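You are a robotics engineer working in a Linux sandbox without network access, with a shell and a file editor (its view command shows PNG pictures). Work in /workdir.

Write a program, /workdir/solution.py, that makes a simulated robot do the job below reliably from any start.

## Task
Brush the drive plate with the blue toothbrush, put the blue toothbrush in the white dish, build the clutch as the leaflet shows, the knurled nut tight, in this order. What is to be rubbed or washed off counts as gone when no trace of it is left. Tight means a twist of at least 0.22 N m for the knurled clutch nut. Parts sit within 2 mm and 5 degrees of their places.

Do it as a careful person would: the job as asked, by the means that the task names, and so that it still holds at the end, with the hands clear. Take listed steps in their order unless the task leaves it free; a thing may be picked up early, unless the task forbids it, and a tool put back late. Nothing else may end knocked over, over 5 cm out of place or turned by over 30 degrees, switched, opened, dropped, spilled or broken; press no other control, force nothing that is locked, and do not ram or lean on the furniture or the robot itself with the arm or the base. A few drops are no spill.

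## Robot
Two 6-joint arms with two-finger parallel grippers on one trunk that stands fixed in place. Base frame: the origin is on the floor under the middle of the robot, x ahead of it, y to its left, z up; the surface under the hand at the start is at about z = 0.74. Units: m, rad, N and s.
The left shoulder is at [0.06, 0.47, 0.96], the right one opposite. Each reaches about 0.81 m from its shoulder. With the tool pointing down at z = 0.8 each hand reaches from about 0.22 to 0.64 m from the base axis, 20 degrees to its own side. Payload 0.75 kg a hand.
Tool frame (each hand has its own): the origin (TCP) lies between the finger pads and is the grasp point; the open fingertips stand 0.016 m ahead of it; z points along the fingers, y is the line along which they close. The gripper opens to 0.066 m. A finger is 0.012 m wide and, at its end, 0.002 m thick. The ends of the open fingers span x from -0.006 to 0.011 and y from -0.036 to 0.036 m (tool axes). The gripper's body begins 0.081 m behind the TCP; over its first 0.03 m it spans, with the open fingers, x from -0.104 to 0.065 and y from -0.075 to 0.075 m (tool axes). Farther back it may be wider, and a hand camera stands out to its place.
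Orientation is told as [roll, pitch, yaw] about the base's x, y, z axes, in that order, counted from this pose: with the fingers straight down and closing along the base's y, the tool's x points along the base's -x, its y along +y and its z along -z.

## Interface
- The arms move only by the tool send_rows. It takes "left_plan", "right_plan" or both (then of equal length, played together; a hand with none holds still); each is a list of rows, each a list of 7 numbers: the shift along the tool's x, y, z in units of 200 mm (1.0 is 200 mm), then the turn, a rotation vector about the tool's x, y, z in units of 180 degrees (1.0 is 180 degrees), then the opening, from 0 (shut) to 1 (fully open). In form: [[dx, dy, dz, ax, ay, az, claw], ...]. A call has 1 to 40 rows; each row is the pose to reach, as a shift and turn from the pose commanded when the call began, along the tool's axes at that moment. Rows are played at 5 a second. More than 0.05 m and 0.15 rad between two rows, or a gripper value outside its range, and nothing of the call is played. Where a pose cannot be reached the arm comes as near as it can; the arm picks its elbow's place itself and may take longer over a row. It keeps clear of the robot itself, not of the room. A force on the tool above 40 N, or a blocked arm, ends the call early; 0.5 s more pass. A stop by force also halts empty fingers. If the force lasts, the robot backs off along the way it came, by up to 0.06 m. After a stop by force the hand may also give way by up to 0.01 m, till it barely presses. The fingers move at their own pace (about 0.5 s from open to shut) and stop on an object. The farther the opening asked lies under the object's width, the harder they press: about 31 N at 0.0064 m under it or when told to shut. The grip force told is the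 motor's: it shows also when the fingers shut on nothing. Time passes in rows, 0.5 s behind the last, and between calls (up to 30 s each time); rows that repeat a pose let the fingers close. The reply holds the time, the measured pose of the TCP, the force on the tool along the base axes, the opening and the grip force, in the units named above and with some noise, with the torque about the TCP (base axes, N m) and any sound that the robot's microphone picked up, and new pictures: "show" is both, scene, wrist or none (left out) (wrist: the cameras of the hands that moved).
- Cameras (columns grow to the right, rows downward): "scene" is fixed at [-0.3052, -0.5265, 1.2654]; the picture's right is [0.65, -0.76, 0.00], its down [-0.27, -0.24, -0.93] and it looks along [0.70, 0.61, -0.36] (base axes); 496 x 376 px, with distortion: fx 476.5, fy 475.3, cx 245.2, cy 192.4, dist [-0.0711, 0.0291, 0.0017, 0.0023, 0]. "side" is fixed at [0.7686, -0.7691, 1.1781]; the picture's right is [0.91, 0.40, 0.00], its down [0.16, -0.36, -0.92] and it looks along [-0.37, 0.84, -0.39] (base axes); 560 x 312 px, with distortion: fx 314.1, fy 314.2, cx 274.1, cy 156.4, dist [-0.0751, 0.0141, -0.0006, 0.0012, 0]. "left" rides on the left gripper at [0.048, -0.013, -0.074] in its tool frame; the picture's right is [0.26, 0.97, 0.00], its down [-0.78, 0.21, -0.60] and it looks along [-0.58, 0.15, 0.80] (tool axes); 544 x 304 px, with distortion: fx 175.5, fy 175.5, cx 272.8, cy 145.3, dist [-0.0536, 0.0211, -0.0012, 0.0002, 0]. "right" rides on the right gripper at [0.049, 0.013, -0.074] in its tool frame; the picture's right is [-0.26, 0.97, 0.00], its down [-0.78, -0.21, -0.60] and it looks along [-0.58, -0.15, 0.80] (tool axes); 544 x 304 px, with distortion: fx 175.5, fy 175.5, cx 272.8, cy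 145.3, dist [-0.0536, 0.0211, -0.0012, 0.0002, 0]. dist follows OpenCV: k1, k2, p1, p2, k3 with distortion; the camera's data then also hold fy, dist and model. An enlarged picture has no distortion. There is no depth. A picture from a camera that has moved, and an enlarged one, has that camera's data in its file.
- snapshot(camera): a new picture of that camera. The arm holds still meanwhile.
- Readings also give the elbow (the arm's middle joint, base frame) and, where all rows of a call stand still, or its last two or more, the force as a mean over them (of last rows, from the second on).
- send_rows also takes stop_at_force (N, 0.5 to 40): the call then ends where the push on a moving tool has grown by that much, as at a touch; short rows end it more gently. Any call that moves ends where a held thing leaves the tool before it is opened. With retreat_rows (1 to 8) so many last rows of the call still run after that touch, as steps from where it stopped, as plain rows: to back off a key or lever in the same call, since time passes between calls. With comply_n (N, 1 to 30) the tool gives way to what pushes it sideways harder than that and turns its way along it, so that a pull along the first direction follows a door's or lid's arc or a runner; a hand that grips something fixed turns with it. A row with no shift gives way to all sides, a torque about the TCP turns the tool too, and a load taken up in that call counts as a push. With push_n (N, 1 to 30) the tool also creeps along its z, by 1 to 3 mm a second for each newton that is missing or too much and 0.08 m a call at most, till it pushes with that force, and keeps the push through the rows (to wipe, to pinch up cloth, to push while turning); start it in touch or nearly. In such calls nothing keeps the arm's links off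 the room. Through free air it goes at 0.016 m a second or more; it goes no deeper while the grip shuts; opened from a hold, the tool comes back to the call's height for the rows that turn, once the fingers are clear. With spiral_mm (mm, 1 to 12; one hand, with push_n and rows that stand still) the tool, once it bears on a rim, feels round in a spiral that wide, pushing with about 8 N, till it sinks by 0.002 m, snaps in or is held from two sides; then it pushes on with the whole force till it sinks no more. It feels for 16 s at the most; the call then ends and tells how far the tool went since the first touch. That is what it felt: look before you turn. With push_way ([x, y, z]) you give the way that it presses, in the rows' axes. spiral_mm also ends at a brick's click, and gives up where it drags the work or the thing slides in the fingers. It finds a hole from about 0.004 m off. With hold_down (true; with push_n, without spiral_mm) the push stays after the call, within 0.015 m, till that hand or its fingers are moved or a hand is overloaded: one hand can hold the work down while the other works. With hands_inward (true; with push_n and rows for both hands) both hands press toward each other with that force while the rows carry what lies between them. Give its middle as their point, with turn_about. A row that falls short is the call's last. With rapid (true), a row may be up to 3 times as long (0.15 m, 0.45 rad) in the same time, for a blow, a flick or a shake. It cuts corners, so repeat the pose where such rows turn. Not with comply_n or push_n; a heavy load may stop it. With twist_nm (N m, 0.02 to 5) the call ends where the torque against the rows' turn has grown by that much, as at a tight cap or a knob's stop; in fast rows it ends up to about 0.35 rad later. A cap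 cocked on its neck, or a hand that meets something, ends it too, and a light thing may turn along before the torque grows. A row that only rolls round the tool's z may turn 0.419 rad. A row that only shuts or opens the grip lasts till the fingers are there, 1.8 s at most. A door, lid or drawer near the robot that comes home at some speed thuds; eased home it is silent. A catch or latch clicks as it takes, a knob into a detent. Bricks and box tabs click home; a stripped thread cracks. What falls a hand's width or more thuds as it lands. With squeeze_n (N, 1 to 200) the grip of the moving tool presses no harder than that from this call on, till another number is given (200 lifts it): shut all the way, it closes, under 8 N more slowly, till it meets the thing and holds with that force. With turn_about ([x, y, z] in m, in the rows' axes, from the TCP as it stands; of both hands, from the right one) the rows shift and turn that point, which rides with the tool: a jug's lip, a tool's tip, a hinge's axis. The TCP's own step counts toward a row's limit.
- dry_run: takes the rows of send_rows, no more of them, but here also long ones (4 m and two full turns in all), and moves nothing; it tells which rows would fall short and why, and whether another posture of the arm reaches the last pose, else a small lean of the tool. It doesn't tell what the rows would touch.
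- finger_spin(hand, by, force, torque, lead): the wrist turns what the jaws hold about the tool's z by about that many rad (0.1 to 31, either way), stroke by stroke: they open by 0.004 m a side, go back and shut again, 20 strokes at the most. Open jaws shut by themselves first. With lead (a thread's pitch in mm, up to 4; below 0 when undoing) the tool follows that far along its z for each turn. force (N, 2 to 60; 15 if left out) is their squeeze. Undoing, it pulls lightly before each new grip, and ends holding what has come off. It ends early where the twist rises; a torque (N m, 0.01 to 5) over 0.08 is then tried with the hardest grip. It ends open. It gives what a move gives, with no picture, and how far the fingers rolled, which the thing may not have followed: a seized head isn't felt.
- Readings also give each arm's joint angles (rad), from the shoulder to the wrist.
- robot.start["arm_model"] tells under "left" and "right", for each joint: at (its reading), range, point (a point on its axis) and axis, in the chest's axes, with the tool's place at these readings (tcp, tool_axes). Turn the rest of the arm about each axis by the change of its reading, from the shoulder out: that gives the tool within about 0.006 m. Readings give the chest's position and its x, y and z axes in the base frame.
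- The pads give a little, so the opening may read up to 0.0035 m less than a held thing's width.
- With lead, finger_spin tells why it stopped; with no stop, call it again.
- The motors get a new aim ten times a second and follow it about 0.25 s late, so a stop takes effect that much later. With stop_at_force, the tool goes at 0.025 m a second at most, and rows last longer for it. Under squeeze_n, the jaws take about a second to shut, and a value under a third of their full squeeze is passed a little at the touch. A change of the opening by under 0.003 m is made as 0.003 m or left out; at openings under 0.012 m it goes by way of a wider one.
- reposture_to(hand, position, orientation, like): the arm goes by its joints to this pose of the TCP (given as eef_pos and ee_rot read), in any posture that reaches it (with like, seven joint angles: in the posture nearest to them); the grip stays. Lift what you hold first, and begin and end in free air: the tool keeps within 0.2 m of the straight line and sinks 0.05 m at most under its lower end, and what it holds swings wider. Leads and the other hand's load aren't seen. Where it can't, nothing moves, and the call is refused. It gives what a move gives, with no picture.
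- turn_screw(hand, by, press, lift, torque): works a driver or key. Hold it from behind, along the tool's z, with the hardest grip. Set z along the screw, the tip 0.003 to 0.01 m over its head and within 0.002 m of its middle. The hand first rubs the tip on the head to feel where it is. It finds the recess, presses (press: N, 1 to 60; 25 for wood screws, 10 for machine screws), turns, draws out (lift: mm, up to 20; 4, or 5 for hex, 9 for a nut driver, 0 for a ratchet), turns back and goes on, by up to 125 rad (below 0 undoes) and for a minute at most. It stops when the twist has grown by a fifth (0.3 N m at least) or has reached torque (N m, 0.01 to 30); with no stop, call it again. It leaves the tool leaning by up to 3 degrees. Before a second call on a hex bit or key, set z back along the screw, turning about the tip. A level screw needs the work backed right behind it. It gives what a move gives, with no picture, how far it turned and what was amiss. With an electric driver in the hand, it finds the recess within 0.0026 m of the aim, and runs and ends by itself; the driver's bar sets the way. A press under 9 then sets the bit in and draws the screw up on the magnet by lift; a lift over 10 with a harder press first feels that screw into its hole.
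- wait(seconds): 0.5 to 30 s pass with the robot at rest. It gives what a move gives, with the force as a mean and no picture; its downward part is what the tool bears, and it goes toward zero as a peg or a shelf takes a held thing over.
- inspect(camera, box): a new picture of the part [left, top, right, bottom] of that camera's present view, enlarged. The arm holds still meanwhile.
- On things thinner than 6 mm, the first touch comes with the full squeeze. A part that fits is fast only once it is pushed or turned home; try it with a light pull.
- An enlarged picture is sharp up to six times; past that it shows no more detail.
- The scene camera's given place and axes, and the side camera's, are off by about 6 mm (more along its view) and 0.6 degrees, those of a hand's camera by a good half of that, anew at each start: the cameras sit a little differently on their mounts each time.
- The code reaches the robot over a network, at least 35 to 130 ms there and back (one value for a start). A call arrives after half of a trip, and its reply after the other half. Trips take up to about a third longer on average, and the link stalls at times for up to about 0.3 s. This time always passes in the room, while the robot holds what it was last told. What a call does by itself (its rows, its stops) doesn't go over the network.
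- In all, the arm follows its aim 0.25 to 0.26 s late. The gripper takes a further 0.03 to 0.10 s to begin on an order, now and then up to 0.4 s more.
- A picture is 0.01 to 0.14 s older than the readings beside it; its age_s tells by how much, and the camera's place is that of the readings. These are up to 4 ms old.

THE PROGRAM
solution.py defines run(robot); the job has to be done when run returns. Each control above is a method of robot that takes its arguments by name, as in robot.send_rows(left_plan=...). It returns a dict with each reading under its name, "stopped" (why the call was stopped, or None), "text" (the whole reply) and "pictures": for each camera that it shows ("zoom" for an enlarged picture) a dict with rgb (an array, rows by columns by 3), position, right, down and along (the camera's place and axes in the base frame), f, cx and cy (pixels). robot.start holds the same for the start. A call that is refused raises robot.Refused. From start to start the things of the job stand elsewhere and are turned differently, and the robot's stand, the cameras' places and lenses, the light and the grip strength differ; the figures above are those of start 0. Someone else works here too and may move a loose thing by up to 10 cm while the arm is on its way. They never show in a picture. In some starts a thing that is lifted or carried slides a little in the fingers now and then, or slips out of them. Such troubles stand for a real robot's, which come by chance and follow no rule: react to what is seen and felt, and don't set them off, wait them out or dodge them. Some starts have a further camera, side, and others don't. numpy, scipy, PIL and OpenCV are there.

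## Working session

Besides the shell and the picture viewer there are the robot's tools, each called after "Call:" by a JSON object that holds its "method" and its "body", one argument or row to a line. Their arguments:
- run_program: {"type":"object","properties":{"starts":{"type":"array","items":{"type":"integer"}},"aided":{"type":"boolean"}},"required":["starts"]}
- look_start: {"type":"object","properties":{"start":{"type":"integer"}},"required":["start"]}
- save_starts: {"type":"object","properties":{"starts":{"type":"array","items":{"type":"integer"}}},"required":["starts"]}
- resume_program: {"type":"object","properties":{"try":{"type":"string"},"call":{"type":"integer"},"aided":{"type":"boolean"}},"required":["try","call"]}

Start 0 reads:
time: 0.0
left_eef_pos: [0.3543, 0.3154, 1.1198]
left_ee_rot: [0.007, 0.011, -0.001]
left_wrist_force: [0.3, 0.7, 0.2]
left_torque: [0.01, 0.01, -0.01]
left_width: 0.0659
left_gripper_force: 0.1
left_joint angles: [0.483, -0.065, 0.0, 1.445, 0.0, 1.773, 0.482]
left_elbow: [0.0958, 0.4511, 1.2631]
right_eef_pos: [0.3485, -0.053, 1.031]
right_ee_rot: [-0.016, 0.01, 0.004]
right_wrist_force: [0.3, -0.6, 0.5]
right_torque: [0.0, -0.02, 0.0]
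right_width: 0.0659
right_gripper_force: 0.1
right_joint angles: [0.965, 0.586, 0.0, 0.805, 0.0, 1.77, 0.962]
right_elbow: [0.183, -0.2931, 1.177]
chest position: [0.0002, 0.0001, 0.9599]
chest axes: [[1.0, 0.0, 0.0], [0.0, 1.0, 0.0], [0.0, 0.0, 1.0]]
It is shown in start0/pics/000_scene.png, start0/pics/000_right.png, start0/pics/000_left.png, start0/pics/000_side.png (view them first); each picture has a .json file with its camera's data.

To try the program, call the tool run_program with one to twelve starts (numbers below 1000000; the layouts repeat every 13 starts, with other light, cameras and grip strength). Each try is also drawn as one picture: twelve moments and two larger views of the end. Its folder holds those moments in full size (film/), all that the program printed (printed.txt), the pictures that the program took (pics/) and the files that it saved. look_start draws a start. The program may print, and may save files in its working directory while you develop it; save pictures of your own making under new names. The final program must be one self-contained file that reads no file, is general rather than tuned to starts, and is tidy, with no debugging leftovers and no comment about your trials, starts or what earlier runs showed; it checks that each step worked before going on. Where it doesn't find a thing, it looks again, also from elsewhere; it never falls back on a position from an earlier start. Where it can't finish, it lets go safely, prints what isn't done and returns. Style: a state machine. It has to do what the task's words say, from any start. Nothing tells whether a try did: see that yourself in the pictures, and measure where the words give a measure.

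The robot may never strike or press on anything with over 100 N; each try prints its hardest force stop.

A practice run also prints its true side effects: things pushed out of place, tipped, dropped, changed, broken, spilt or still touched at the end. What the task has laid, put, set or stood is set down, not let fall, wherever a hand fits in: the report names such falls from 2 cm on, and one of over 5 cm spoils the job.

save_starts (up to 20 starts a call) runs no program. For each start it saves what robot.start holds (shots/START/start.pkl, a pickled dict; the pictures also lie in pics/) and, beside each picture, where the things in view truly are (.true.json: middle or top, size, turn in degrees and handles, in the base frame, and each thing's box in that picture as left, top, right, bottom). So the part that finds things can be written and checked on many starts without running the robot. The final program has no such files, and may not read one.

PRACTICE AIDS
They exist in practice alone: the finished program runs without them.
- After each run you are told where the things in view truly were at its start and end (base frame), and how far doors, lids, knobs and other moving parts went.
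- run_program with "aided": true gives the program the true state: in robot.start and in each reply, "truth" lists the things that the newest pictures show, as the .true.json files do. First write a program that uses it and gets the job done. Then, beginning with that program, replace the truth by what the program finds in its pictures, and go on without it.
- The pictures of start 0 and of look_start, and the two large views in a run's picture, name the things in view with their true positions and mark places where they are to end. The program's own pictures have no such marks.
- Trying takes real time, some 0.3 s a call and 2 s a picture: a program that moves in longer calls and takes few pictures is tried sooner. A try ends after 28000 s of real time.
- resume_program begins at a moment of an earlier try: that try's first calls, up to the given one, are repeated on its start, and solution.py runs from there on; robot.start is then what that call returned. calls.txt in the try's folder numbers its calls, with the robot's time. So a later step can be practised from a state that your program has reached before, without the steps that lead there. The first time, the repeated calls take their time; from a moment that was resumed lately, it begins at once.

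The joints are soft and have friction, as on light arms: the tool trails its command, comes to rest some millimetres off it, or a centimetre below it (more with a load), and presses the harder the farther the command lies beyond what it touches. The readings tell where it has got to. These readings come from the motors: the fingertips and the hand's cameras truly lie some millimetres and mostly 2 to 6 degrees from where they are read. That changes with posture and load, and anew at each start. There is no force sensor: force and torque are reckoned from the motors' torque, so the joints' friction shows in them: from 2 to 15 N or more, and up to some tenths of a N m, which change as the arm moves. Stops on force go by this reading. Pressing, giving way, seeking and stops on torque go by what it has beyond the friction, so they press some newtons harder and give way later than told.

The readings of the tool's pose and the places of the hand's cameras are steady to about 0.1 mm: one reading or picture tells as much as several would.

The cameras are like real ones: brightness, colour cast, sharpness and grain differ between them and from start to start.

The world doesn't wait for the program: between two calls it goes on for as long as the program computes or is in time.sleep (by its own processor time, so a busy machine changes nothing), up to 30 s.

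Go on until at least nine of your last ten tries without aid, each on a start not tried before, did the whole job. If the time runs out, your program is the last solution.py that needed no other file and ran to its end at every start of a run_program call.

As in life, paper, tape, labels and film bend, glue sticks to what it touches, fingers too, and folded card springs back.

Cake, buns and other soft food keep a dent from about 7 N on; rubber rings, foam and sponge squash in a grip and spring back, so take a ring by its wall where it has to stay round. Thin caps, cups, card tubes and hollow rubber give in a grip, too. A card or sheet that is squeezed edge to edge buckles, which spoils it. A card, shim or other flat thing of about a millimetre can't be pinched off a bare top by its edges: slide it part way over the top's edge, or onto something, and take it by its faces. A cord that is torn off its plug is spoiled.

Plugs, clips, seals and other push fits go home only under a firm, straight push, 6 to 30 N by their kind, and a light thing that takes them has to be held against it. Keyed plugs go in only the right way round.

```bash
cd /workdir; ls -laR . | head -50; cat start0/pics/*.json; nproc; python3 --version
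```

```text
.:
total 16
drwxr-xr-x  4 agent agent 4096 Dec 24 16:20 .
drwxr-xr-x 22 root  root  4096 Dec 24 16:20 ..
drwxr-xr-x  2 agent agent 4096 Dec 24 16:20 pics
drwxr-xr-x  3 agent agent 4096 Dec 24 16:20 start0

./pics:
total 8
drwxr-xr-x 2 agent agent 4096 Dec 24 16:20 .
drwxr-xr-x 4 agent agent 4096 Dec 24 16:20 ..

./start0:
total 12
drwxr-xr-x 3 agent agent 4096 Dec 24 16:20 .
drwxr-xr-x 4 agent agent 4096 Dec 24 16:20 ..
drwxr-xr-x 2 agent agent 4096 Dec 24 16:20 pics

./start0/pics:
total 976
drwxr-xr-x 2 agent agent   4096 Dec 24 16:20 .
drwxr-xr-x 3 agent agent   4096 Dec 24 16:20 ..
-rw-r--r-- 1 agent agent    273 Jan  1  1970 000_left.json
-rw-r--r-- 1 agent agent 244423 Jan  1  1970 000_left.png
-rw-r--r-- 1 agent agent    280 Jan  1  1970 000_right.json
-rw-r--r-- 1 agent agent 235927 Jan  1  1970 000_right.png
-rw-r--r-- 1 agent agent    277 Jan  1  1970 000_scene.json
-rw-r--r-- 1 agent agent 268387 Jan  1  1970 000_scene.png
-rw-r--r-- 1 agent agent    277 Jan  1  1970 000_side.json
-rw-r--r-- 1 agent agent 218948 Jan  1  1970 000_side.png
{"position": [0.3061, 0.3026, 1.194], "right": [-0.2538, 0.9672, 0.0089], "down": [0.7826, 0.2, 0.5897], "along": [0.5685, 0.1566, -0.8076], "f": 175.5, "cx": 272.8, "cy": 145.3, "fy": 175.5, "dist": [-0.0536, 0.0211, -0.0012, 0.0002, 0], "model": "radial", "age_s": 0.049}{"position": [0.3011, -0.0383, 1.1051], "right": [0.2529, 0.9673, -0.0168], "down": [0.7819, -0.1941, 0.5924], "along": [0.5698, -0.1629, -0.8054], "f": 175.5, "cx": 272.8, "cy": 145.3, "fy": 175.5, "dist": [-0.0536, 0.0211, -0.0012, 0.0002, 0], "model": "radial", "age_s": 0.032}{"position": [-0.3052, -0.5265, 1.2654], "right": [0.6547, -0.7559, 0.0], "down": [-0.2737, -0.2371, -0.9321], "along": [0.7045, 0.6103, -0.3622], "f": 476.5, "cx": 245.2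, "cy": 192.4, "fy": 475.3, "dist": [-0.0711, 0.0291, 0.0017, 0.0023, 0], "model": "radial", "age_s": 0.02}{"position": [0.7686, -0.7691, 1.1781], "right": [0.9148, 0.4038, 0.0], "down": [0.1575, -0.3569, -0.9208], "along": [-0.3718, 0.8424, -0.3901], "f": 314.1, "cx": 274.1, "cy": 156.4, "fy": 314.2, "dist": [-0.0751, 0.0141, -0.0006, 0.0012, 0], "model": "radial", "age_s": 0.021}2
Python 3.13.15
```

View /workdir/start0/pics/000_scene.png

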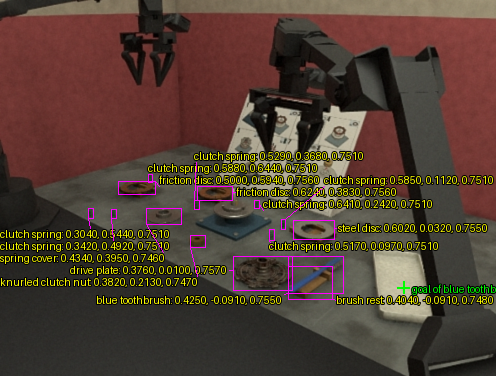

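View /workdir/start0/pics/000_right.png

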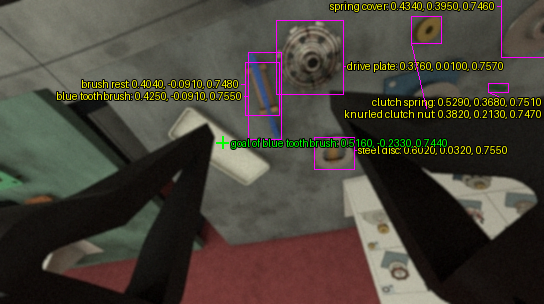

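View /workdir/start0/pics/000_left.png

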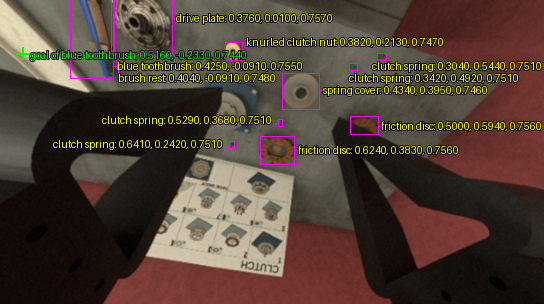

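View /workdir/start0/pics/000_side.png

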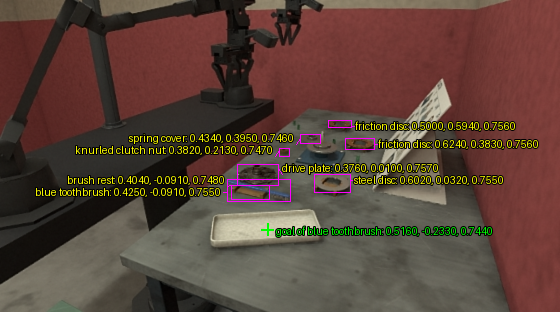

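Call:
{"method": "save_starts", "body": {
  "starts": [0,1,2,3,4,5,6,7,8,9,10,11,12]
}}

```text
shots/0: start.pkl, pics/000_scene.true.json, pics/000_right.true.json, pics/000_left.true.json, pics/000_side.true.json
shots/1: start.pkl, pics/000_scene.true.json, pics/000_right.true.json, pics/000_left.true.json, pics/000_side.true.json
shots/2: start.pkl, pics/000_scene.true.json, pics/000_right.true.json, pics/000_left.true.json, pics/000_side.true.json
shots/3: start.pkl, pics/000_scene.true.json, pics/000_right.true.json, pics/000_left.true.json, pics/000_side.true.json
shots/4: start.pkl, pics/000_scene.true.json, pics/000_right.true.json, pics/000_left.true.json, pics/000_side.true.json
shots/5: start.pkl, pics/000_scene.true.json, pics/000_right.true.json, pics/000_left.true.json, pics/000_side.true.json
shots/6: start.pkl, pics/000_scene.true.json, pics/000_right.true.json, pics/000_left.true.json, pics/000_side.true.json
shots/7: start.pkl, pics/000_scene.true.json, pics/000_right.true.json, pics/000_left.true.json, pics/000_side.true.json
shots/8: start.pkl, pics/000_scene.true.json, pics/000_right.true.json, pics/000_left.true.json, pics/000_side.true.json
shots/9: start.pkl, pics/000_scene.true.json, pics/000_right.true.json, pics/000_left.true.json, pics/000_side.true.json
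shots/10: start.pkl, pics/000_scene.true.json, pics/000_right.true.json, pics/000_left.true.json, pics/000_side.true.json
shots/11: start.pkl, pics/000_scene.true.json, pics/000_right.true.json, pics/000_left.true.json, pics/000_side.true.json
shots/12: start.pkl, pics/000_scene.true.json, pics/000_right.true.json, pics/000_left.true.json, pics/000_side.true.json
```

```bash
cd /workdir; ls shots/0 shots/0/pics shots/1/pics; cat shots/0/pics/000_scene.true.json; python3 -c "
import pickle
d=pickle.load(open('shots/0/start.pkl','rb'))
for k,v in d.items():
    if k=='pictures':
        for c,p in v.items(): print(c,{kk:(vv.shape if hasattr(vv,'shape') and kk=='rgb' else vv) for kk,vv in p.items()})
    else: print(k,repr(v))
"; pip list 2>/dev/null
```

```text
shots/0:
pics
start.pkl

shots/0/pics:
000_left.json
000_left.png
000_left.true.json
000_right.json
000_right.png
000_right.true.json
000_scene.json
000_scene.png
000_scene.true.json
000_side.json
000_side.png
000_side.true.json

shots/1/pics:
000_left.json
000_left.png
000_left.true.json
000_right.json
000_right.png
000_right.true.json
000_scene.json
000_scene.png
000_scene.true.json
000_side.json
000_side.png
000_side.true.json
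{"time_s": 0.0, "things": [{"name": "blue toothbrush", "centre": [0.425, -0.091, 0.755], "size": [0.19, 0.016, 0.015], "yaw": -1.0, "tilt": 177, "foot_top_z": [0.744, 0.766], "box": [288, 256, 343, 293]}, {"name": "drive plate", "centre": [0.376, 0.01, 0.757], "size": [0.123, 0.123, 0.034], "yaw": 92.0, "tilt": 0, "foot_top_z": [0.74, 0.774], "box": [233, 256, 292, 290]}, {"name": "brush dish", "top": [0.516, -0.233, 0.744], "size": [0.094, 0.234], "yaw": -61.0}, {"name": "friction disc", "centre": [0.624, 0.383, 0.756], "size": [0.109, 0.109, 0.004], "yaw": -93.0, "tilt": 0, "foot_top_z": [0.754, 0.758], "box": [197, 186, 232, 200]}, {"name": "steel disc", "centre": [0.602, 0.032, 0.755], "size": [0.1, 0.1, 0.002], "yaw": -97.0, "tilt": 0, "foot_top_z": [0.754, 0.756], "box": [293, 220, 334, 239]}, {"name": "friction disc", "centre": [0.5, 0.594, 0.756], "size": [0.109, 0.109, 0.004], "yaw": -87.0, "tilt": 0, "foot_top_z": [0.754, 0.758], "box": [118, 181, 155, 194]}, {"name": "clutch spring", "centre": [0.588, 0.644, 0.751], "size": [0.012, 0.012, 0.022], "yaw": 51.0, "tilt": 0, "foot_top_z": [0.74, 0.762], "box": [148, 174, 152, 182]}, {"name": "clutch spring", "centre": [0.304, 0.544, 0.751], "size": [0.012, 0.012, 0.022], "yaw": 44.0, "tilt": 0, "foot_top_z": [0.74, 0.762], "box": [88, 208, 93, 218]}, {"name": "clutch spring", "centre": [0.342, 0.492, 0.751], "size": [0.012, 0.012, 0.022], "yaw": 169.0, "tilt": 0, "foot_top_z": [0.74, 0.762], "box": [111, 209, 116, 218]}, {"name": "clutch spring", "centre": [0.517, 0.097, 0.751], "size": [0.012, 0.012, 0.022], "yaw": 39.0, "tilt": 0, "foot_top_z": [0.74, 0.762], "box": [269, 229, 274, 240]}, {"name": "clutch spring", "centre": [0.529, 0.368, 0.751], "size": [0.012, 0.012, 0.022], "yaw": -132.0, "tilt": 0, "foot_top_z":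 [0.74, 0.762], "box": [194, 200, 199, 209]}, {"name": "clutch spring", "centre": [0.641, 0.242, 0.751], "size": [0.012, 0.012, 0.022], "yaw": 62.0, "tilt": 0, "foot_top_z": [0.74, 0.762], "box": [254, 200, 259, 208]}, {"name": "clutch spring", "centre": [0.585, 0.112, 0.751], "size": [0.012, 0.012, 0.022], "yaw": -40.0, "tilt": 0, "foot_top_z": [0.74, 0.762], "box": [281, 219, 285, 229]}, {"name": "spring cover", "centre": [0.434, 0.395, 0.746], "size": [0.094, 0.094, 0.013], "yaw": 138.0, "tilt": 0, "foot_top_z": [0.74, 0.753], "box": [146, 208, 181, 224]}, {"name": "knurled clutch nut", "centre": [0.382, 0.213, 0.747], "size": [0.036, 0.036, 0.014], "yaw": 6.0, "tilt": 0, "foot_top_z": [0.74, 0.754], "box": [190, 235, 205, 247]}, {"name": "brush rest", "centre": [0.404, -0.091, 0.748], "size": [0.097, 0.04, 0.016], "yaw": 0.0, "tilt": 0, "foot_top_z": [0.74, 0.756], "box": [288, 266, 332, 299]}]}stopped None
text 'time: 0.0\nleft_eef_pos: [0.3543, 0.3154, 1.1198]\nleft_ee_rot: [0.007, 0.011, -0.001]\nleft_wrist_force: [0.3, 0.7, 0.2]\nleft_torque: [0.01, 0.01, -0.01]\nleft_width: 0.0659\nleft_gripper_force: 0.1\nleft_joint angles: [0.483, -0.065, 0.0, 1.445, 0.0, 1.773, 0.482]\nleft_elbow: [0.0958, 0.4511, 1.2631]\nright_eef_pos: [0.3485, -0.053, 1.031]\nright_ee_rot: [-0.016, 0.01, 0.004]\nright_wrist_force: [0.3, -0.6, 0.5]\nright_torque: [0.0, -0.02, 0.0]\nright_width: 0.0659\nright_gripper_force: 0.1\nright_joint angles: [0.965, 0.586, 0.0, 0.805, 0.0, 1.77, 0.962]\nright_elbow: [0.183, -0.2931, 1.177]\nchest position: [0.0002, 0.0001, 0.9599]\nchest axes: [[1.0, 0.0, 0.0], [0.0, 1.0, 0.0], [0.0, 0.0, 1.0]]'
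time 0.0
left_eef_pos [0.3543, 0.3154, 1.1198]
left_ee_rot [0.007, 0.011, -0.001]
left_wrist_force [0.3, 0.7, 0.2]
left_torque [0.01, 0.01, -0.01]
left_width 0.0659
left_gripper_force 0.1
left_joint angles [0.483, -0.065, 0.0, 1.445, 0.0, 1.773, 0.482]
left_elbow [0.0958, 0.4511, 1.2631]
right_eef_pos [0.3485, -0.053, 1.031]
right_ee_rot [-0.016, 0.01, 0.004]
right_wrist_force [0.3, -0.6, 0.5]
right_torque [0.0, -0.02, 0.0]
right_width 0.0659
right_gripper_force 0.1
right_joint angles [0.965, 0.586, 0.0, 0.805, 0.0, 1.77, 0.962]
right_elbow [0.183, -0.2931, 1.177]
chest position [0.0002, 0.0001, 0.9599]
chest axes [[1.0, 0.0, 0.0], [0.0, 1.0, 0.0], [0.0, 0.0, 1.0]]
scene {'position': array([-0.3052, -0.5265,  1.2654]), 'right': array([ 0.6547, -0.7559,  0.    ]), 'down': array([-0.2737, -0.2371, -0.9321]), 'along': array([ 0.7045,  0.6103, -0.3622]), 'f': 476.5, 'cx': 245.2, 'cy': 192.4, 'fy': 475.3, 'dist': array([-0.0711,  0.0291,  0.0017,  0.0023,  0.    ]), 'model': 'radial', 'age_s': 0.02, 'rgb': (376, 496, 3)}
right {'position': array([ 0.3011, -0.0383,  1.1051]), 'right': array([ 0.2529,  0.9673, -0.0168]), 'down': array([ 0.7819, -0.1941,  0.5924]), 'along': array([ 0.5698, -0.1629, -0.8054]), 'f': 175.5, 'cx': 272.8, 'cy': 145.3, 'fy': 175.5, 'dist': array([-0.0536,  0.0211, -0.0012,  0.0002,  0.    ]), 'model': 'radial', 'age_s': 0.032, 'rgb': (304, 544, 3)}
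left {'position': array([0.3061, 0.3026, 1.194 ]), 'right': array([-0.2538,  0.9672,  0.0089]), 'down': array([0.7826, 0.2   , 0.5897]), 'along': array([ 0.5685,  0.1566, -0.8076]), 'f': 175.5, 'cx': 272.8, 'cy': 145.3, 'fy': 175.5, 'dist': array([-0.0536,  0.0211, -0.0012,  0.0002,  0.    ]), 'model': 'radial', 'age_s': 0.049, 'rgb': (304, 544, 3)}
side {'position': array([ 0.7686, -0.7691,  1.1781]), 'right': array([0.9148, 0.4038, 0.    ]), 'down': array([ 0.1575, -0.3569, -0.9208]), 'along': array([-0.3718,  0.8424, -0.3901]), 'f': 314.1, 'cx': 274.1, 'cy': 156.4, 'fy': 314.2, 'dist': array([-0.0751,  0.0141, -0.0006,  0.0012,  0.    ]), 'model': 'radial', 'age_s': 0.021, 'rgb': (312, 560, 3)}
arm_model {'left': {'at': [0.48415, -0.06388, 0.0, 1.44531, -0.00017, 1.77378, 0.48189], 'range': [[-3.05433, 3.05433], [-1.81514, 1.22173], [0.0, 0.0], [0.03491, 3.10669], [-3.05433, 3.05433], [-1.8326, 2.19911], [-3.05433, 3.05433]], 'point': [[0.06, 0.47, -0.048], [0.06, 0.47, 0.0], [0.06, 0.47, 0.0], [0.0957, 0.4513, 0.3032], [0.2695, 0.3598, 0.3408], [0.3564, 0.3141, 0.3596], [0.3552, 0.3148, 0.2549]], 'axis': [[0.0, 0.0, -1.0], [0.4654, 0.8851, 0.0], [0.0, 0.0, 0.0], [0.4654, 0.8851, 0.0], [-0.8693, 0.4571, -0.1882], [0.4654, 0.8851, 0.0001], [0.012, -0.0065, 0.9999]], 'slides': [False, False, False, False, False, False, False], 'tcp': [0.3541, 0.3154, 0.1599], 'tool_axes': [[-0.9999, 0.0014, 0.0112], [0.0015, 1.0, 0.0064], [-0.0112, 0.0065, -0.9999]]}, 'right': {'at': [0.96552, 0.58678, 0.0, 0.80372, 0.00017, 1.76941, 0.9608], 'range': [[-3.05433, 3.05433], [-1.81514, 1.22173], [0.0, 0.0], [0.03491, 3.10669], [-3.05433, 3.05433], [-1.8326, 2.19911], [-3.05433, 3.05433]], 'point': [[0.06, -0.47, -0.0481], [0.06, -0.47, 0.0], [0.06, -0.47, 0.0], [0.1827, -0.2926, 0.2168],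 [0.2947, -0.1308, 0.2527], [0.3507, -0.0499, 0.2706], [0.3496, -0.0515, 0.1659]], 'axis': [[0.0, 0.0, 1.0], [-0.8223, 0.569, 0.0], [0.0, 0.0, 0.0], [-0.8223, 0.569, 0.0], [0.5598, 0.809, 0.1793], [-0.8223, 0.569, 0.0001], [-0.0106, -0.015, -0.9998]], 'slides': [False, False, False, False, False, False, False], 'tcp': [0.3486, -0.0529, 0.0709], 'tool_axes': [[-0.9999, -0.0038, 0.0098], [-0.0039, 0.9999, -0.015], [-0.0098, -0.015, -0.9998]]}}
```

```bash
cd /workdir; python3 -c "
import json,glob,pickle,os
for s in range(13):
    d=pickle.load(open(f'shots/{s}/start.pkl','rb'))
    print('=====',s,d['left_eef_pos'],d['right_eef_pos'],d['chest position'],list(d['pictures']), d['pictures']['scene']['position'], d['pictures'].get('side',{}).get('position'))
    seen={}
    for f in sorted(glob.glob(f'shots/{s}/pics/*.true.json')):
        for t in json.load(open(f))['things']:
            p=t.get('centre',t.get('top'))
            seen[(t['name'],tuple(p))]=t
    for k in sorted(seen):
        t=seen[k]; print('  ',k[0],k[1],t['size'],t['yaw'],t.get('tilt'),t.get('foot_top_z'), {a:b for a,b in t.items() if a not in ('name','centre','top','size','yaw','tilt','foot_top_z','box')})
"; python3 -c "
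import cv2,scipy,numpy,PIL;print(cv2.__version__,scipy.__version__,numpy.__version__,PIL.__version__)
import importlib
for m in ['matplotlib','torch','sklearn','numba','mujoco','skimage']:
    try: importlib.import_module(m); print(m,'ok')
    except Exception as e: print(m,'no')
"; free -g; which gcc g++
```

```text
===== 0 [0.3543, 0.3154, 1.1198] [0.3485, -0.053, 1.031] [0.0002, 0.0001, 0.9599] ['scene', 'right', 'left', 'side'] [-0.3052 -0.5265  1.2654] [ 0.7686 -0.7691  1.1781]
   blue toothbrush (0.425, -0.091, 0.755) [0.19, 0.016, 0.015] -1.0 177 [0.744, 0.766] {}
   brush dish (0.516, -0.233, 0.744) [0.094, 0.234] -61.0 None None {}
   brush rest (0.404, -0.091, 0.748) [0.097, 0.04, 0.016] 0.0 0 [0.74, 0.756] {}
   clutch spring (0.304, 0.544, 0.751) [0.012, 0.012, 0.022] 44.0 0 [0.74, 0.762] {}
   clutch spring (0.342, 0.492, 0.751) [0.012, 0.012, 0.022] 169.0 0 [0.74, 0.762] {}
   clutch spring (0.517, 0.097, 0.751) [0.012, 0.012, 0.022] 39.0 0 [0.74, 0.762] {}
   clutch spring (0.529, 0.368, 0.751) [0.012, 0.012, 0.022] -132.0 0 [0.74, 0.762] {}
   clutch spring (0.585, 0.112, 0.751) [0.012, 0.012, 0.022] -40.0 0 [0.74, 0.762] {}
   clutch spring (0.588, 0.644, 0.751) [0.012, 0.012, 0.022] 51.0 0 [0.74, 0.762] {}
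   clutch spring (0.641, 0.242, 0.751) [0.012, 0.012, 0.022] 62.0 0 [0.74, 0.762] {}
   drive plate (0.376, 0.01, 0.757) [0.123, 0.123, 0.034] 92.0 0 [0.74, 0.774] {}
   friction disc (0.5, 0.594, 0.756) [0.109, 0.109, 0.004] -87.0 0 [0.754, 0.758] {}
   friction disc (0.624, 0.383, 0.756) [0.109, 0.109, 0.004] -93.0 0 [0.754, 0.758] {}
   knurled clutch nut (0.382, 0.213, 0.747) [0.036, 0.036, 0.014] 6.0 0 [0.74, 0.754] {}
   spring cover (0.434, 0.395, 0.746) [0.094, 0.094, 0.013] 138.0 0 [0.74, 0.753] {}
   steel disc (0.602, 0.032, 0.755) [0.1, 0.1, 0.002] -97.0 0 [0.754, 0.756] {}
===== 1 [0.3712, 0.1913, 0.9947] [0.308, -0.1718, 1.0652] [0.0001, -0.0001, 0.9598] ['scene', 'right', 'left', 'side'] [0.2172 0.1889 1.8919] [ 0.1485 -0.8807  1.1588]
   blue toothbrush (0.496, -0.244, 0.755) [0.19, 0.016, 0.015] 8.0 177 [0.744, 0.766] {}
   brush dish (0.587, -0.354, 0.744) [0.094, 0.234] -98.0 None None {}
   brush rest (0.475, -0.247, 0.748) [0.097, 0.04, 0.016] 8.0 0 [0.74, 0.756] {}
   clutch spring (0.409, 0.363, 0.751) [0.012, 0.012, 0.022] -124.0 0 [0.74, 0.762] {}
   clutch spring (0.451, 0.093, 0.751) [0.012, 0.012, 0.022] 21.0 0 [0.74, 0.762] {}
   clutch spring (0.475, 0.053, 0.751) [0.012, 0.012, 0.022] -147.0 0 [0.74, 0.762] {}
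   clutch spring (0.52, 0.155, 0.751) [0.012, 0.012, 0.022] 108.0 0 [0.74, 0.762] {}
   clutch spring (0.529, 0.0, 0.751) [0.012, 0.012, 0.022] -37.0 0 [0.74, 0.762] {}
   clutch spring (0.593, -0.034, 0.751) [0.012, 0.012, 0.022] -94.0 0 [0.74, 0.762] {}
   clutch spring (0.639, 0.319, 0.751) [0.012, 0.012, 0.022] 85.0 0 [0.74, 0.762] {}
   drive plate (0.462, -0.095, 0.757) [0.123, 0.123, 0.034] 88.0 0 [0.74, 0.774] {}
   friction disc (0.658, 0.427, 0.756) [0.109, 0.109, 0.004] -95.0 0 [0.754, 0.758] {}
   friction disc (0.712, 0.212, 0.756) [0.109, 0.109, 0.004] -92.0 0 [0.754, 0.758] {}
   knurled clutch nut (0.453, 0.307, 0.747) [0.036, 0.036, 0.014] -17.0 0 [0.74, 0.754] {}
   spring cover (0.546, 0.243, 0.746) [0.094, 0.094, 0.013] -2.0 0 [0.74, 0.753] {}
   steel disc (0.697, -0.146, 0.755) [0.1, 0.1, 0.002] -104.0 0 [0.754, 0.756] {}
===== 2 [0.3176, 0.1543, 1.0567] [0.3327, -0.116, 0.9949] [0.0001, 0.0, 0.96] ['scene', 'right', 'left', 'side'] [ 0.0074 -0.4176  1.6393] [ 0.3135 -0.7862  1.2491]
   blue toothbrush (0.462, -0.114, 0.755) [0.19, 0.016, 0.015] -8.0 177 [0.744, 0.766] {}
   brush dish (0.495, -0.28, 0.744) [0.094, 0.234] -87.0 None None {}
   brush rest (0.441, -0.111, 0.748) [0.097, 0.04, 0.016] -8.0 0 [0.74, 0.756] {}
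   clutch spring (0.286, 0.372, 0.751) [0.012, 0.012, 0.022] -103.0 0 [0.74, 0.762] {}
   clutch spring (0.316, 0.533, 0.751) [0.012, 0.012, 0.022] 36.0 0 [0.74, 0.762] {}
   clutch spring (0.359, 0.647, 0.751) [0.012, 0.012, 0.022] -68.0 0 [0.74, 0.762] {}
   clutch spring (0.38, 0.307, 0.751) [0.012, 0.012, 0.022] -161.0 0 [0.74, 0.762] {}
   clutch spring (0.382, 0.44, 0.751) [0.012, 0.012, 0.022] 0.0 0 [0.74, 0.762] {}
   clutch spring (0.434, 0.36, 0.751) [0.012, 0.012, 0.022] 1.0 0 [0.74, 0.762] {}
   clutch spring (0.549, 0.113, 0.751) [0.012, 0.012, 0.022] -105.0 0 [0.74, 0.762] {}
   drive plate (0.371, 0.003, 0.757) [0.123, 0.123, 0.034] -89.0 0 [0.74, 0.774] {}
   friction disc (0.539, 0.347, 0.756) [0.109, 0.109, 0.004] -101.0 0 [0.754, 0.758] {}
   friction disc (0.556, 0.535, 0.756) [0.109, 0.109, 0.004] -97.0 0 [0.754, 0.758] {}
   knurled clutch nut (0.275, 0.129, 0.747) [0.036, 0.036, 0.014] 34.0 0 [0.74, 0.754] {}
   spring cover (0.283, 0.278, 0.746) [0.094, 0.094, 0.013] -120.0 0 [0.74, 0.753] {}
   steel disc (0.545, -0.008, 0.755) [0.1, 0.1, 0.002] -91.0 0 [0.754, 0.756] {}
===== 3 [0.2971, 0.7453, 1.0645] [0.3402, -0.0922, 1.032] [-0.0001, 0.0, 0.9601] ['scene', 'right', 'left', 'side'] [-0.2167 -0.4785  2.049 ] [ 0.1799 -0.7967  1.3737]
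   blue toothbrush (0.435, -0.189, 0.755) [0.19, 0.016, 0.015] -3.0 177 [0.744, 0.766] {}
   brush dish (0.545, -0.323, 0.744) [0.094, 0.234] -106.0 None None {}
   brush rest (0.414, -0.188, 0.748) [0.097, 0.04, 0.016] -3.0 0 [0.74, 0.756] {}
   clutch spring (0.427, 0.371, 0.751) [0.012, 0.012, 0.022] 124.0 0 [0.74, 0.762] {}
   clutch spring (0.494, 0.241, 0.751) [0.012, 0.012, 0.022] 51.0 0 [0.74, 0.762] {}
   clutch spring (0.546, 0.233, 0.751) [0.012, 0.012, 0.022] -17.0 0 [0.74, 0.762] {}
   clutch spring (0.546, 0.371, 0.751) [0.012, 0.012, 0.022] 95.0 0 [0.74, 0.762] {}
   drive plate (0.454, -0.068, 0.757) [0.123, 0.123, 0.034] 21.0 0 [0.74, 0.774] {}
   friction disc (0.654, 0.312, 0.756) [0.109, 0.109, 0.004] -79.0 0 [0.754, 0.758] {}
   friction disc (0.682, 0.483, 0.756) [0.109, 0.109, 0.004] -88.0 0 [0.754, 0.758] {}
   knurled clutch nut (0.396, 0.325, 0.747) [0.036, 0.036, 0.014] -102.0 0 [0.74, 0.754] {}
   spring cover (0.414, 0.114, 0.746) [0.094, 0.094, 0.013] -153.0 0 [0.74, 0.753] {}
   steel disc (0.649, -0.062, 0.755) [0.1, 0.1, 0.002] -66.0 0 [0.754, 0.756] {}
   white dish (0.545, -0.323, 0.75) [0.1, 0.24, 0.02] -106.0 0 [0.74, 0.76] {}
   wooden rest (0.649, -0.062, 0.747) [0.1, 0.064, 0.014] -66.0 0 [0.74, 0.754] {}
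===== 4 [0.309, 0.1716, 1.1008] [0.3401, -0.0917, 0.9945] [-0.0002, -0.0, 0.96] ['scene', 'right', 'left', 'side'] [-0.1408 -0.2693  1.6377] [ 0.5838 -0.7308  1.2782]
   blue toothbrush (0.382, -0.13, 0.755) [0.19, 0.016, 0.015] 5.0 177 [0.744, 0.766] {}
   brush dish (0.435, -0.24, 0.744) [0.094, 0.234] -85.0 None None {}
   brush rest (0.361, -0.131, 0.748) [0.097, 0.04, 0.016] 5.0 0 [0.74, 0.756] {}
   clutch spring (0.331, 0.445, 0.751) [0.012, 0.012, 0.022] 17.0 0 [0.74, 0.762] {}
   clutch spring (0.332, 0.385, 0.751) [0.012, 0.012, 0.022] -80.0 0 [0.74, 0.762] {}
   clutch spring (0.54, 0.062, 0.751) [0.012, 0.012, 0.022] -153.0 0 [0.74, 0.762] {}
   clutch spring (0.554, 0.442, 0.751) [0.012, 0.012, 0.022] 57.0 0 [0.74, 0.762] {}
   clutch spring (0.593, 0.324, 0.751) [0.012, 0.012, 0.022] -24.0 0 [0.74, 0.762] {}
   clutch spring (0.613, 0.164, 0.751) [0.012, 0.012, 0.022] -99.0 0 [0.74, 0.762] {}
   clutch spring (0.619, 0.099, 0.751) [0.012, 0.012, 0.022] -145.0 0 [0.74, 0.762] {}
   drive plate (0.346, 0.005, 0.757) [0.123, 0.123, 0.034] 114.0 0 [0.74, 0.774] {}
   friction disc (0.489, 0.343, 0.756) [0.109, 0.109, 0.004] -109.0 0 [0.754, 0.758] {}
   friction disc (0.534, 0.527, 0.756) [0.109, 0.109, 0.004] -98.0 0 [0.754, 0.758] {}
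   knurled clutch nut (0.385, 0.309, 0.747) [0.036, 0.036, 0.014] 5.0 0 [0.74, 0.754] {}
   spring cover (0.29, 0.178, 0.746) [0.094, 0.094, 0.013] 156.0 0 [0.74, 0.753] {}
   steel disc (0.556, -0.021, 0.755) [0.1, 0.1, 0.002] -92.0 0 [0.754, 0.756] {}
===== 5 [0.4584, 0.3577, 1.0353] [0.3455, -0.0685, 0.9941] [-0.0, 0.0, 0.9599] ['scene', 'right', 'left', 'side'] [-0.0548 -0.3005  1.7328] [-0.2199 -0.6107  1.1957]
   blue toothbrush (0.417, -0.087, 0.755) [0.19, 0.016, 0.015] -8.0 177 [0.744, 0.766] {}
   brush dish (0.537, -0.224, 0.744) [0.094, 0.234] -115.0 None None {}
   brush rest (0.396, -0.084, 0.748) [0.097, 0.04, 0.016] -7.0 0 [0.74, 0.756] {}
   clutch spring (0.29, 0.295, 0.751) [0.012, 0.012, 0.022] 82.0 0 [0.74, 0.762] {}
   clutch spring (0.372, 0.252, 0.751) [0.012, 0.012, 0.022] -171.0 0 [0.74, 0.762] {}
   clutch spring (0.381, 0.57, 0.751) [0.012, 0.012, 0.022] 36.0 0 [0.74, 0.762] {}
   clutch spring (0.411, 0.519, 0.751) [0.012, 0.012, 0.022] -166.0 0 [0.74, 0.762] {}
   clutch spring (0.504, 0.331, 0.751) [0.012, 0.012, 0.022] -172.0 0 [0.74, 0.762] {}
   clutch spring (0.6, 0.334, 0.751) [0.012, 0.012, 0.022] -110.0 0 [0.74, 0.762] {}
   drive plate (0.409, 0.053, 0.757) [0.123, 0.123, 0.034] 54.0 0 [0.74, 0.774] {}
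   friction disc (0.565, 0.552, 0.756) [0.109, 0.109, 0.004] -89.0 0 [0.754, 0.758] {}
   friction disc (0.576, 0.418, 0.756) [0.109, 0.109, 0.004] -83.0 0 [0.754, 0.758] {}
   knurled clutch nut (0.648, 0.228, 0.747) [0.036, 0.036, 0.014] 174.0 0 [0.74, 0.754] {}
   spring cover (0.433, 0.418, 0.746) [0.094, 0.094, 0.013] 174.0 0 [0.74, 0.753] {}
   steel disc (0.601, 0.053, 0.755) [0.1, 0.1, 0.002] -61.0 0 [0.754, 0.756] {}
   wooden rest (0.576, 0.418, 0.747) [0.1, 0.064, 0.014] -83.0 0 [0.74, 0.754] {}
===== 6 [0.3471, 0.232, 1.0224] [0.3437, -0.0779, 0.9941] [-0.0002, 0.0001, 0.9602] ['scene', 'right', 'left', 'side'] [-0.0208 -0.3759  1.7883] [ 0.2892 -0.8663  1.34  ]
   blue toothbrush (0.465, -0.189, 0.755) [0.19, 0.016, 0.015] 17.0 177 [0.744, 0.766] {}
   brush dish (0.481, -0.346, 0.744) [0.094, 0.234] -78.0 None None {}
   brush rest (0.445, -0.195, 0.748) [0.097, 0.04, 0.016] 17.0 0 [0.74, 0.756] {}
   clutch spring (0.355, 0.419, 0.751) [0.012, 0.012, 0.022] -110.0 0 [0.74, 0.762] {}
   clutch spring (0.361, 0.107, 0.751) [0.012, 0.012, 0.022] -177.0 0 [0.74, 0.762] {}
   clutch spring (0.367, 0.595, 0.751) [0.012, 0.012, 0.022] 98.0 0 [0.74, 0.762] {}
   clutch spring (0.401, 0.343, 0.751) [0.012, 0.012, 0.022] 13.0 0 [0.74, 0.762] {}
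   clutch spring (0.571, 0.395, 0.751) [0.012, 0.012, 0.022] 54.0 0 [0.74, 0.762] {}
   clutch spring (0.604, 0.126, 0.751) [0.012, 0.012, 0.022] -35.0 0 [0.74, 0.762] {}
   clutch spring (0.607, 0.345, 0.751) [0.012, 0.012, 0.022] 94.0 0 [0.74, 0.762] {}
   drive plate (0.339, -0.005, 0.757) [0.123, 0.123, 0.034] -13.0 0 [0.74, 0.774] {}
   friction disc (0.508, 0.296, 0.756) [0.109, 0.109, 0.004] -107.0 0 [0.754, 0.758] {}
   friction disc (0.528, 0.487, 0.756) [0.109, 0.109, 0.004] -106.0 0 [0.754, 0.758] {}
   knurled clutch nut (0.323, 0.326, 0.747) [0.036, 0.036, 0.014] -62.0 0 [0.74, 0.754] {}
   spring cover (0.333, 0.221, 0.746) [0.094, 0.094, 0.013] -107.0 0 [0.74, 0.753] {}
   steel disc (0.525, -0.071, 0.755) [0.1, 0.1, 0.002] -101.0 0 [0.754, 0.756] {}
===== 7 [0.3567, 0.2175, 1.0717] [0.2817, -0.0595, 1.0447] [0.0, 0.0001, 0.96] ['scene', 'right', 'left', 'side'] [ 0.1509 -0.7189  1.4338] [-0.1609 -1.4702  1.4289]
   blue toothbrush (0.438, -0.199, 0.755) [0.19, 0.016, 0.015] -2.0 177 [0.744, 0.766] {}
   brush dish (0.439, -0.312, 0.744) [0.094, 0.234] -78.0 None None {}
   brush rest (0.416, -0.198, 0.748) [0.097, 0.04, 0.016] -2.0 0 [0.74, 0.756] {}
   clutch spring (0.352, 0.5, 0.751) [0.012, 0.012, 0.022] 101.0 0 [0.74, 0.762] {}
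   clutch spring (0.373, 0.439, 0.751) [0.012, 0.012, 0.022] -143.0 0 [0.74, 0.762] {}
   clutch spring (0.403, 0.455, 0.751) [0.012, 0.012, 0.022] 3.0 0 [0.74, 0.762] {}
   clutch spring (0.435, 0.417, 0.751) [0.012, 0.012, 0.022] 108.0 0 [0.74, 0.762] {}
   clutch spring (0.533, 0.373, 0.751) [0.012, 0.012, 0.022] 74.0 0 [0.74, 0.762] {}
   clutch spring (0.662, 0.23, 0.751) [0.012, 0.012, 0.022] -114.0 0 [0.74, 0.762] {}
   clutch spring (0.684, 0.355, 0.751) [0.012, 0.012, 0.022] -84.0 0 [0.74, 0.762] {}
   drive plate (0.358, -0.05, 0.757) [0.123, 0.123, 0.034] 122.0 0 [0.74, 0.774] {}
   friction disc (0.551, 0.5, 0.756) [0.109, 0.109, 0.004] -71.0 0 [0.754, 0.758] {}
   friction disc (0.583, 0.262, 0.756) [0.109, 0.109, 0.004] -92.0 0 [0.754, 0.758] {}
   knurled clutch nut (0.636, 0.151, 0.747) [0.036, 0.036, 0.014] -5.0 0 [0.74, 0.754] {}
   spring cover (0.432, 0.319, 0.746) [0.094, 0.094, 0.013] -56.0 0 [0.74, 0.753] {}
   steel disc (0.556, -0.103, 0.755) [0.1, 0.1, 0.002] -84.0 0 [0.754, 0.756] {}
===== 8 [0.3581, 0.2144, 1.0394] [0.3265, -0.1332, 1.0322] [0.0001, 0.0, 0.96] ['scene', 'right', 'left', 'side'] [ 0.1805 -0.8689  1.1159] [ 0.003  -1.5852  1.2495]
   blue toothbrush (0.433, -0.212, 0.755) [0.19, 0.016, 0.015] 7.0 177 [0.744, 0.766] {}
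   brush dish (0.492, -0.329, 0.744) [0.094, 0.234] -84.0 None None {}
   brush rest (0.412, -0.215, 0.748) [0.097, 0.04, 0.016] 8.0 0 [0.74, 0.756] {}
   clutch spring (0.279, 0.095, 0.751) [0.012, 0.012, 0.022] -82.0 0 [0.74, 0.762] {}
   clutch spring (0.318, 0.135, 0.751) [0.012, 0.012, 0.022] 18.0 0 [0.74, 0.762] {}
   clutch spring (0.321, 0.332, 0.751) [0.012, 0.012, 0.022] 2.0 0 [0.74, 0.762] {}
   clutch spring (0.327, 0.399, 0.751) [0.012, 0.012, 0.022] 73.0 0 [0.74, 0.762] {}
   clutch spring (0.409, 0.356, 0.751) [0.012, 0.012, 0.022] 123.0 0 [0.74, 0.762] {}
   clutch spring (0.419, 0.44, 0.751) [0.012, 0.012, 0.022] 6.0 0 [0.74, 0.762] {}
   clutch spring (0.653, 0.209, 0.751) [0.012, 0.012, 0.022] 132.0 0 [0.74, 0.762] {}
   drive plate (0.406, -0.075, 0.757) [0.123, 0.123, 0.034] 175.0 0 [0.74, 0.774] {}
   friction disc (0.537, 0.466, 0.756) [0.109, 0.109, 0.004] -94.0 0 [0.754, 0.758] {}
   friction disc (0.62, 0.299, 0.756) [0.109, 0.109, 0.004] -79.0 0 [0.754, 0.758] {}
   knurled clutch nut (0.365, 0.055, 0.747) [0.036, 0.036, 0.014] -152.0 0 [0.74, 0.754] {}
   spring cover (0.389, 0.225, 0.746) [0.094, 0.094, 0.013] -163.0 0 [0.74, 0.753] {}
   steel disc (0.608, -0.097, 0.755) [0.1, 0.1, 0.002] -103.0 0 [0.754, 0.756] {}
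===== 9 [0.2967, 0.1923, 1.0948] [0.3401, -0.0906, 1.0265] [0.0, -0.0001, 0.9601] ['scene', 'right', 'left', 'side'] [0.1623 0.5777 1.7118] [ 0.2778 -0.9166  1.123 ]
   blue toothbrush (0.438, -0.185, 0.755) [0.19, 0.016, 0.015] 0.0 177 [0.744, 0.766] {}
   brush dish (0.441, -0.329, 0.744) [0.094, 0.234] -64.0 None None {}
   brush rest (0.416, -0.185, 0.748) [0.097, 0.04, 0.016] 0.0 0 [0.74, 0.756] {}
   clutch spring (0.286, 0.216, 0.751) [0.012, 0.012, 0.022] -39.0 0 [0.74, 0.762] {}
   clutch spring (0.287, 0.149, 0.751) [0.012, 0.012, 0.022] 93.0 0 [0.74, 0.762] {}
   clutch spring (0.437, 0.302, 0.751) [0.012, 0.012, 0.022] 143.0 0 [0.74, 0.762] {}
   clutch spring (0.441, 0.344, 0.751) [0.012, 0.012, 0.022] -72.0 0 [0.74, 0.762] {}
   clutch spring (0.446, 0.219, 0.751) [0.012, 0.012, 0.022] 46.0 0 [0.74, 0.762] {}
   clutch spring (0.502, 0.306, 0.751) [0.012, 0.012, 0.022] 5.0 0 [0.74, 0.762] {}
   clutch spring (0.639, 0.152, 0.751) [0.012, 0.012, 0.022] -34.0 0 [0.74, 0.762] {}
   drive plate (0.402, -0.064, 0.757) [0.123, 0.123, 0.034] 71.0 0 [0.74, 0.774] {}
   friction disc (0.579, 0.283, 0.756) [0.109, 0.109, 0.004] -90.0 0 [0.754, 0.758] {}
   friction disc (0.637, 0.43, 0.756) [0.109, 0.109, 0.004] -89.0 0 [0.754, 0.758] {}
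   knurled clutch nut (0.366, 0.304, 0.747) [0.036, 0.036, 0.014] -157.0 0 [0.74, 0.754] {}
   spring cover (0.369, 0.177, 0.746) [0.094, 0.094, 0.013] 82.0 0 [0.74, 0.753] {}
   steel disc (0.587, -0.1, 0.755) [0.1, 0.1, 0.002] -97.0 0 [0.754, 0.756] {}
===== 10 [0.3824, 0.3089, 1.0845] [0.277, -0.0794, 1.0602] [0.0002, -0.0, 0.9599] ['scene', 'right', 'left', 'side'] [0.0262 0.0512 1.8608] [ 0.3117 -0.8433  1.1197]
   blue toothbrush (0.355, -0.188, 0.755) [0.19, 0.016, 0.015] -2.0 177 [0.744, 0.766] {}
   brush dish (0.404, -0.291, 0.744) [0.094, 0.234] -87.0 None None {}
   brush rest (0.334, -0.187, 0.748) [0.097, 0.04, 0.016] -2.0 0 [0.74, 0.756] {}
   clutch spring (0.268, 0.529, 0.751) [0.012, 0.012, 0.022] -136.0 0 [0.74, 0.762] {}
   clutch spring (0.284, 0.461, 0.751) [0.012, 0.012, 0.022] 134.0 0 [0.74, 0.762] {}
   clutch spring (0.359, 0.258, 0.751) [0.012, 0.012, 0.022] 105.0 0 [0.74, 0.762] {}
   clutch spring (0.406, 0.237, 0.751) [0.012, 0.012, 0.022] 169.0 0 [0.74, 0.762] {}
   clutch spring (0.435, 0.215, 0.751) [0.012, 0.012, 0.022] 108.0 0 [0.74, 0.762] {}
   clutch spring (0.573, 0.46, 0.751) [0.012, 0.012, 0.022] 26.0 0 [0.74, 0.762] {}
   clutch spring (0.622, 0.508, 0.751) [0.012, 0.012, 0.022] 22.0 0 [0.74, 0.762] {}
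   drive plate (0.337, -0.042, 0.757) [0.123, 0.123, 0.034] -31.0 0 [0.74, 0.774] {}
   friction disc (0.456, 0.501, 0.756) [0.109, 0.109, 0.004] -68.0 0 [0.754, 0.758] {}
   friction disc (0.549, 0.277, 0.756) [0.109, 0.109, 0.004] -75.0 0 [0.754, 0.758] {}
   knurled clutch nut (0.317, 0.316, 0.747) [0.036, 0.036, 0.014] -3.0 0 [0.74, 0.754] {}
   spring cover (0.307, 0.122, 0.746) [0.094, 0.094, 0.013] -62.0 0 [0.74, 0.753] {}
   steel disc (0.571, -0.051, 0.755) [0.1, 0.1, 0.002] -111.0 0 [0.754, 0.756] {}
===== 11 [0.3332, 0.2523, 1.0325] [0.349, -0.0485, 0.9937] [0.0, 0.0003, 0.9601] ['scene', 'right', 'left', 'side'] [0.7613 0.2013 1.8813] [ 0.0829 -0.7903  1.1706]
   blue toothbrush (0.413, -0.114, 0.755) [0.19, 0.016, 0.015] -2.0 177 [0.744, 0.766] {}
   brush dish (0.495, -0.284, 0.744) [0.094, 0.234] -112.0 None None {}
   brush rest (0.391, -0.113, 0.748) [0.097, 0.04, 0.016] -1.0 0 [0.74, 0.756] {}
   clutch spring (0.323, 0.357, 0.751) [0.012, 0.012, 0.022] -104.0 0 [0.74, 0.762] {}
   clutch spring (0.463, 0.261, 0.751) [0.012, 0.012, 0.022] -78.0 0 [0.74, 0.762] {}
   clutch spring (0.475, 0.295, 0.751) [0.012, 0.012, 0.022] -77.0 0 [0.74, 0.762] {}
   clutch spring (0.484, 0.411, 0.751) [0.012, 0.012, 0.022] 77.0 0 [0.74, 0.762] {}
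   clutch spring (0.487, 0.53, 0.751) [0.012, 0.012, 0.022] -61.0 0 [0.74, 0.762] {}
   clutch spring (0.492, 0.331, 0.751) [0.012, 0.012, 0.022] 48.0 0 [0.74, 0.762] {}
   clutch spring (0.564, 0.42, 0.751) [0.012, 0.012, 0.022] 68.0 0 [0.74, 0.762] {}
   drive plate (0.414, 0.016, 0.757) [0.123, 0.123, 0.034] -103.0 0 [0.74, 0.774] {}
   friction disc (0.584, 0.332, 0.756) [0.109, 0.109, 0.004] -92.0 0 [0.754, 0.758] {}
   friction disc (0.594, 0.521, 0.756) [0.109, 0.109, 0.004] -115.0 0 [0.754, 0.758] {}
   knurled clutch nut (0.396, 0.134, 0.747) [0.036, 0.036, 0.014] 154.0 0 [0.74, 0.754] {}
   spring cover (0.36, 0.245, 0.746) [0.094, 0.094, 0.013] 77.0 0 [0.74, 0.753] {}
   steel disc (0.579, -0.046, 0.755) [0.1, 0.1, 0.002] -88.0 0 [0.754, 0.756] {}
===== 12 [0.3616, 0.3271, 1.028] [0.352, -0.0209, 0.9931] [0.0, 0.0001, 0.9601] ['scene', 'right', 'left', 'side'] [0.8506 0.7377 1.6597] [-0.3888 -0.5055  1.1044]
   blue toothbrush (0.398, -0.086, 0.755) [0.19, 0.016, 0.015] -1.0 177 [0.744, 0.766] {}
   brush dish (0.539, -0.235, 0.744) [0.094, 0.234] -116.0 None None {}
   brush rest (0.376, -0.086, 0.748) [0.097, 0.04, 0.016] 0.0 0 [0.74, 0.756] {}
   clutch spring (0.355, 0.503, 0.751) [0.012, 0.012, 0.022] 43.0 0 [0.74, 0.762] {}
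   clutch spring (0.375, 0.559, 0.751) [0.012, 0.012, 0.022] -99.0 0 [0.74, 0.762] {}
   clutch spring (0.376, 0.626, 0.751) [0.012, 0.012, 0.022] 45.0 0 [0.74, 0.762] {}
   clutch spring (0.396, 0.456, 0.751) [0.012, 0.012, 0.022] 17.0 0 [0.74, 0.762] {}
   clutch spring (0.422, 0.535, 0.751) [0.012, 0.012, 0.022] -115.0 0 [0.74, 0.762] {}
   clutch spring (0.485, 0.507, 0.751) [0.012, 0.012, 0.022] -163.0 0 [0.74, 0.762] {}
   clutch spring (0.489, 0.346, 0.751) [0.012, 0.012, 0.022] 77.0 0 [0.74, 0.762] {}
   drive plate (0.358, 0.019, 0.757) [0.123, 0.123, 0.034] 87.0 0 [0.74, 0.774] {}
   friction disc (0.573, 0.418, 0.756) [0.109, 0.109, 0.004] -86.0 0 [0.754, 0.758] {}
   friction disc (0.579, 0.571, 0.756) [0.109, 0.109, 0.004] -80.0 0 [0.754, 0.758] {}
   knurled clutch nut (0.622, 0.22, 0.747) [0.036, 0.036, 0.014] 140.0 0 [0.74, 0.754] {}
   spring cover (0.368, 0.292, 0.746) [0.094, 0.094, 0.013] -146.0 0 [0.74, 0.753] {}
   steel disc (0.546, 0.02, 0.755) [0.1, 0.1, 0.002] -73.0 0 [0.754, 0.756] {}
4.12.0 1.16.1 2.3.5 12.3.0
matplotlib no
torch no
sklearn no
numba no
mujoco ok
skimage no
               total        used        free      shared  buff/cache   available
Mem:               3           0           3           0           0           3
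Swap:              0           0           0which: no gcc in (/usr/local/sbin:/usr/local/bin:/usr/sbin:/usr/bin:/sbin:/bin)
which: no g++ in (/usr/local/sbin:/usr/local/bin:/usr/sbin:/usr/bin:/sbin:/bin)
```

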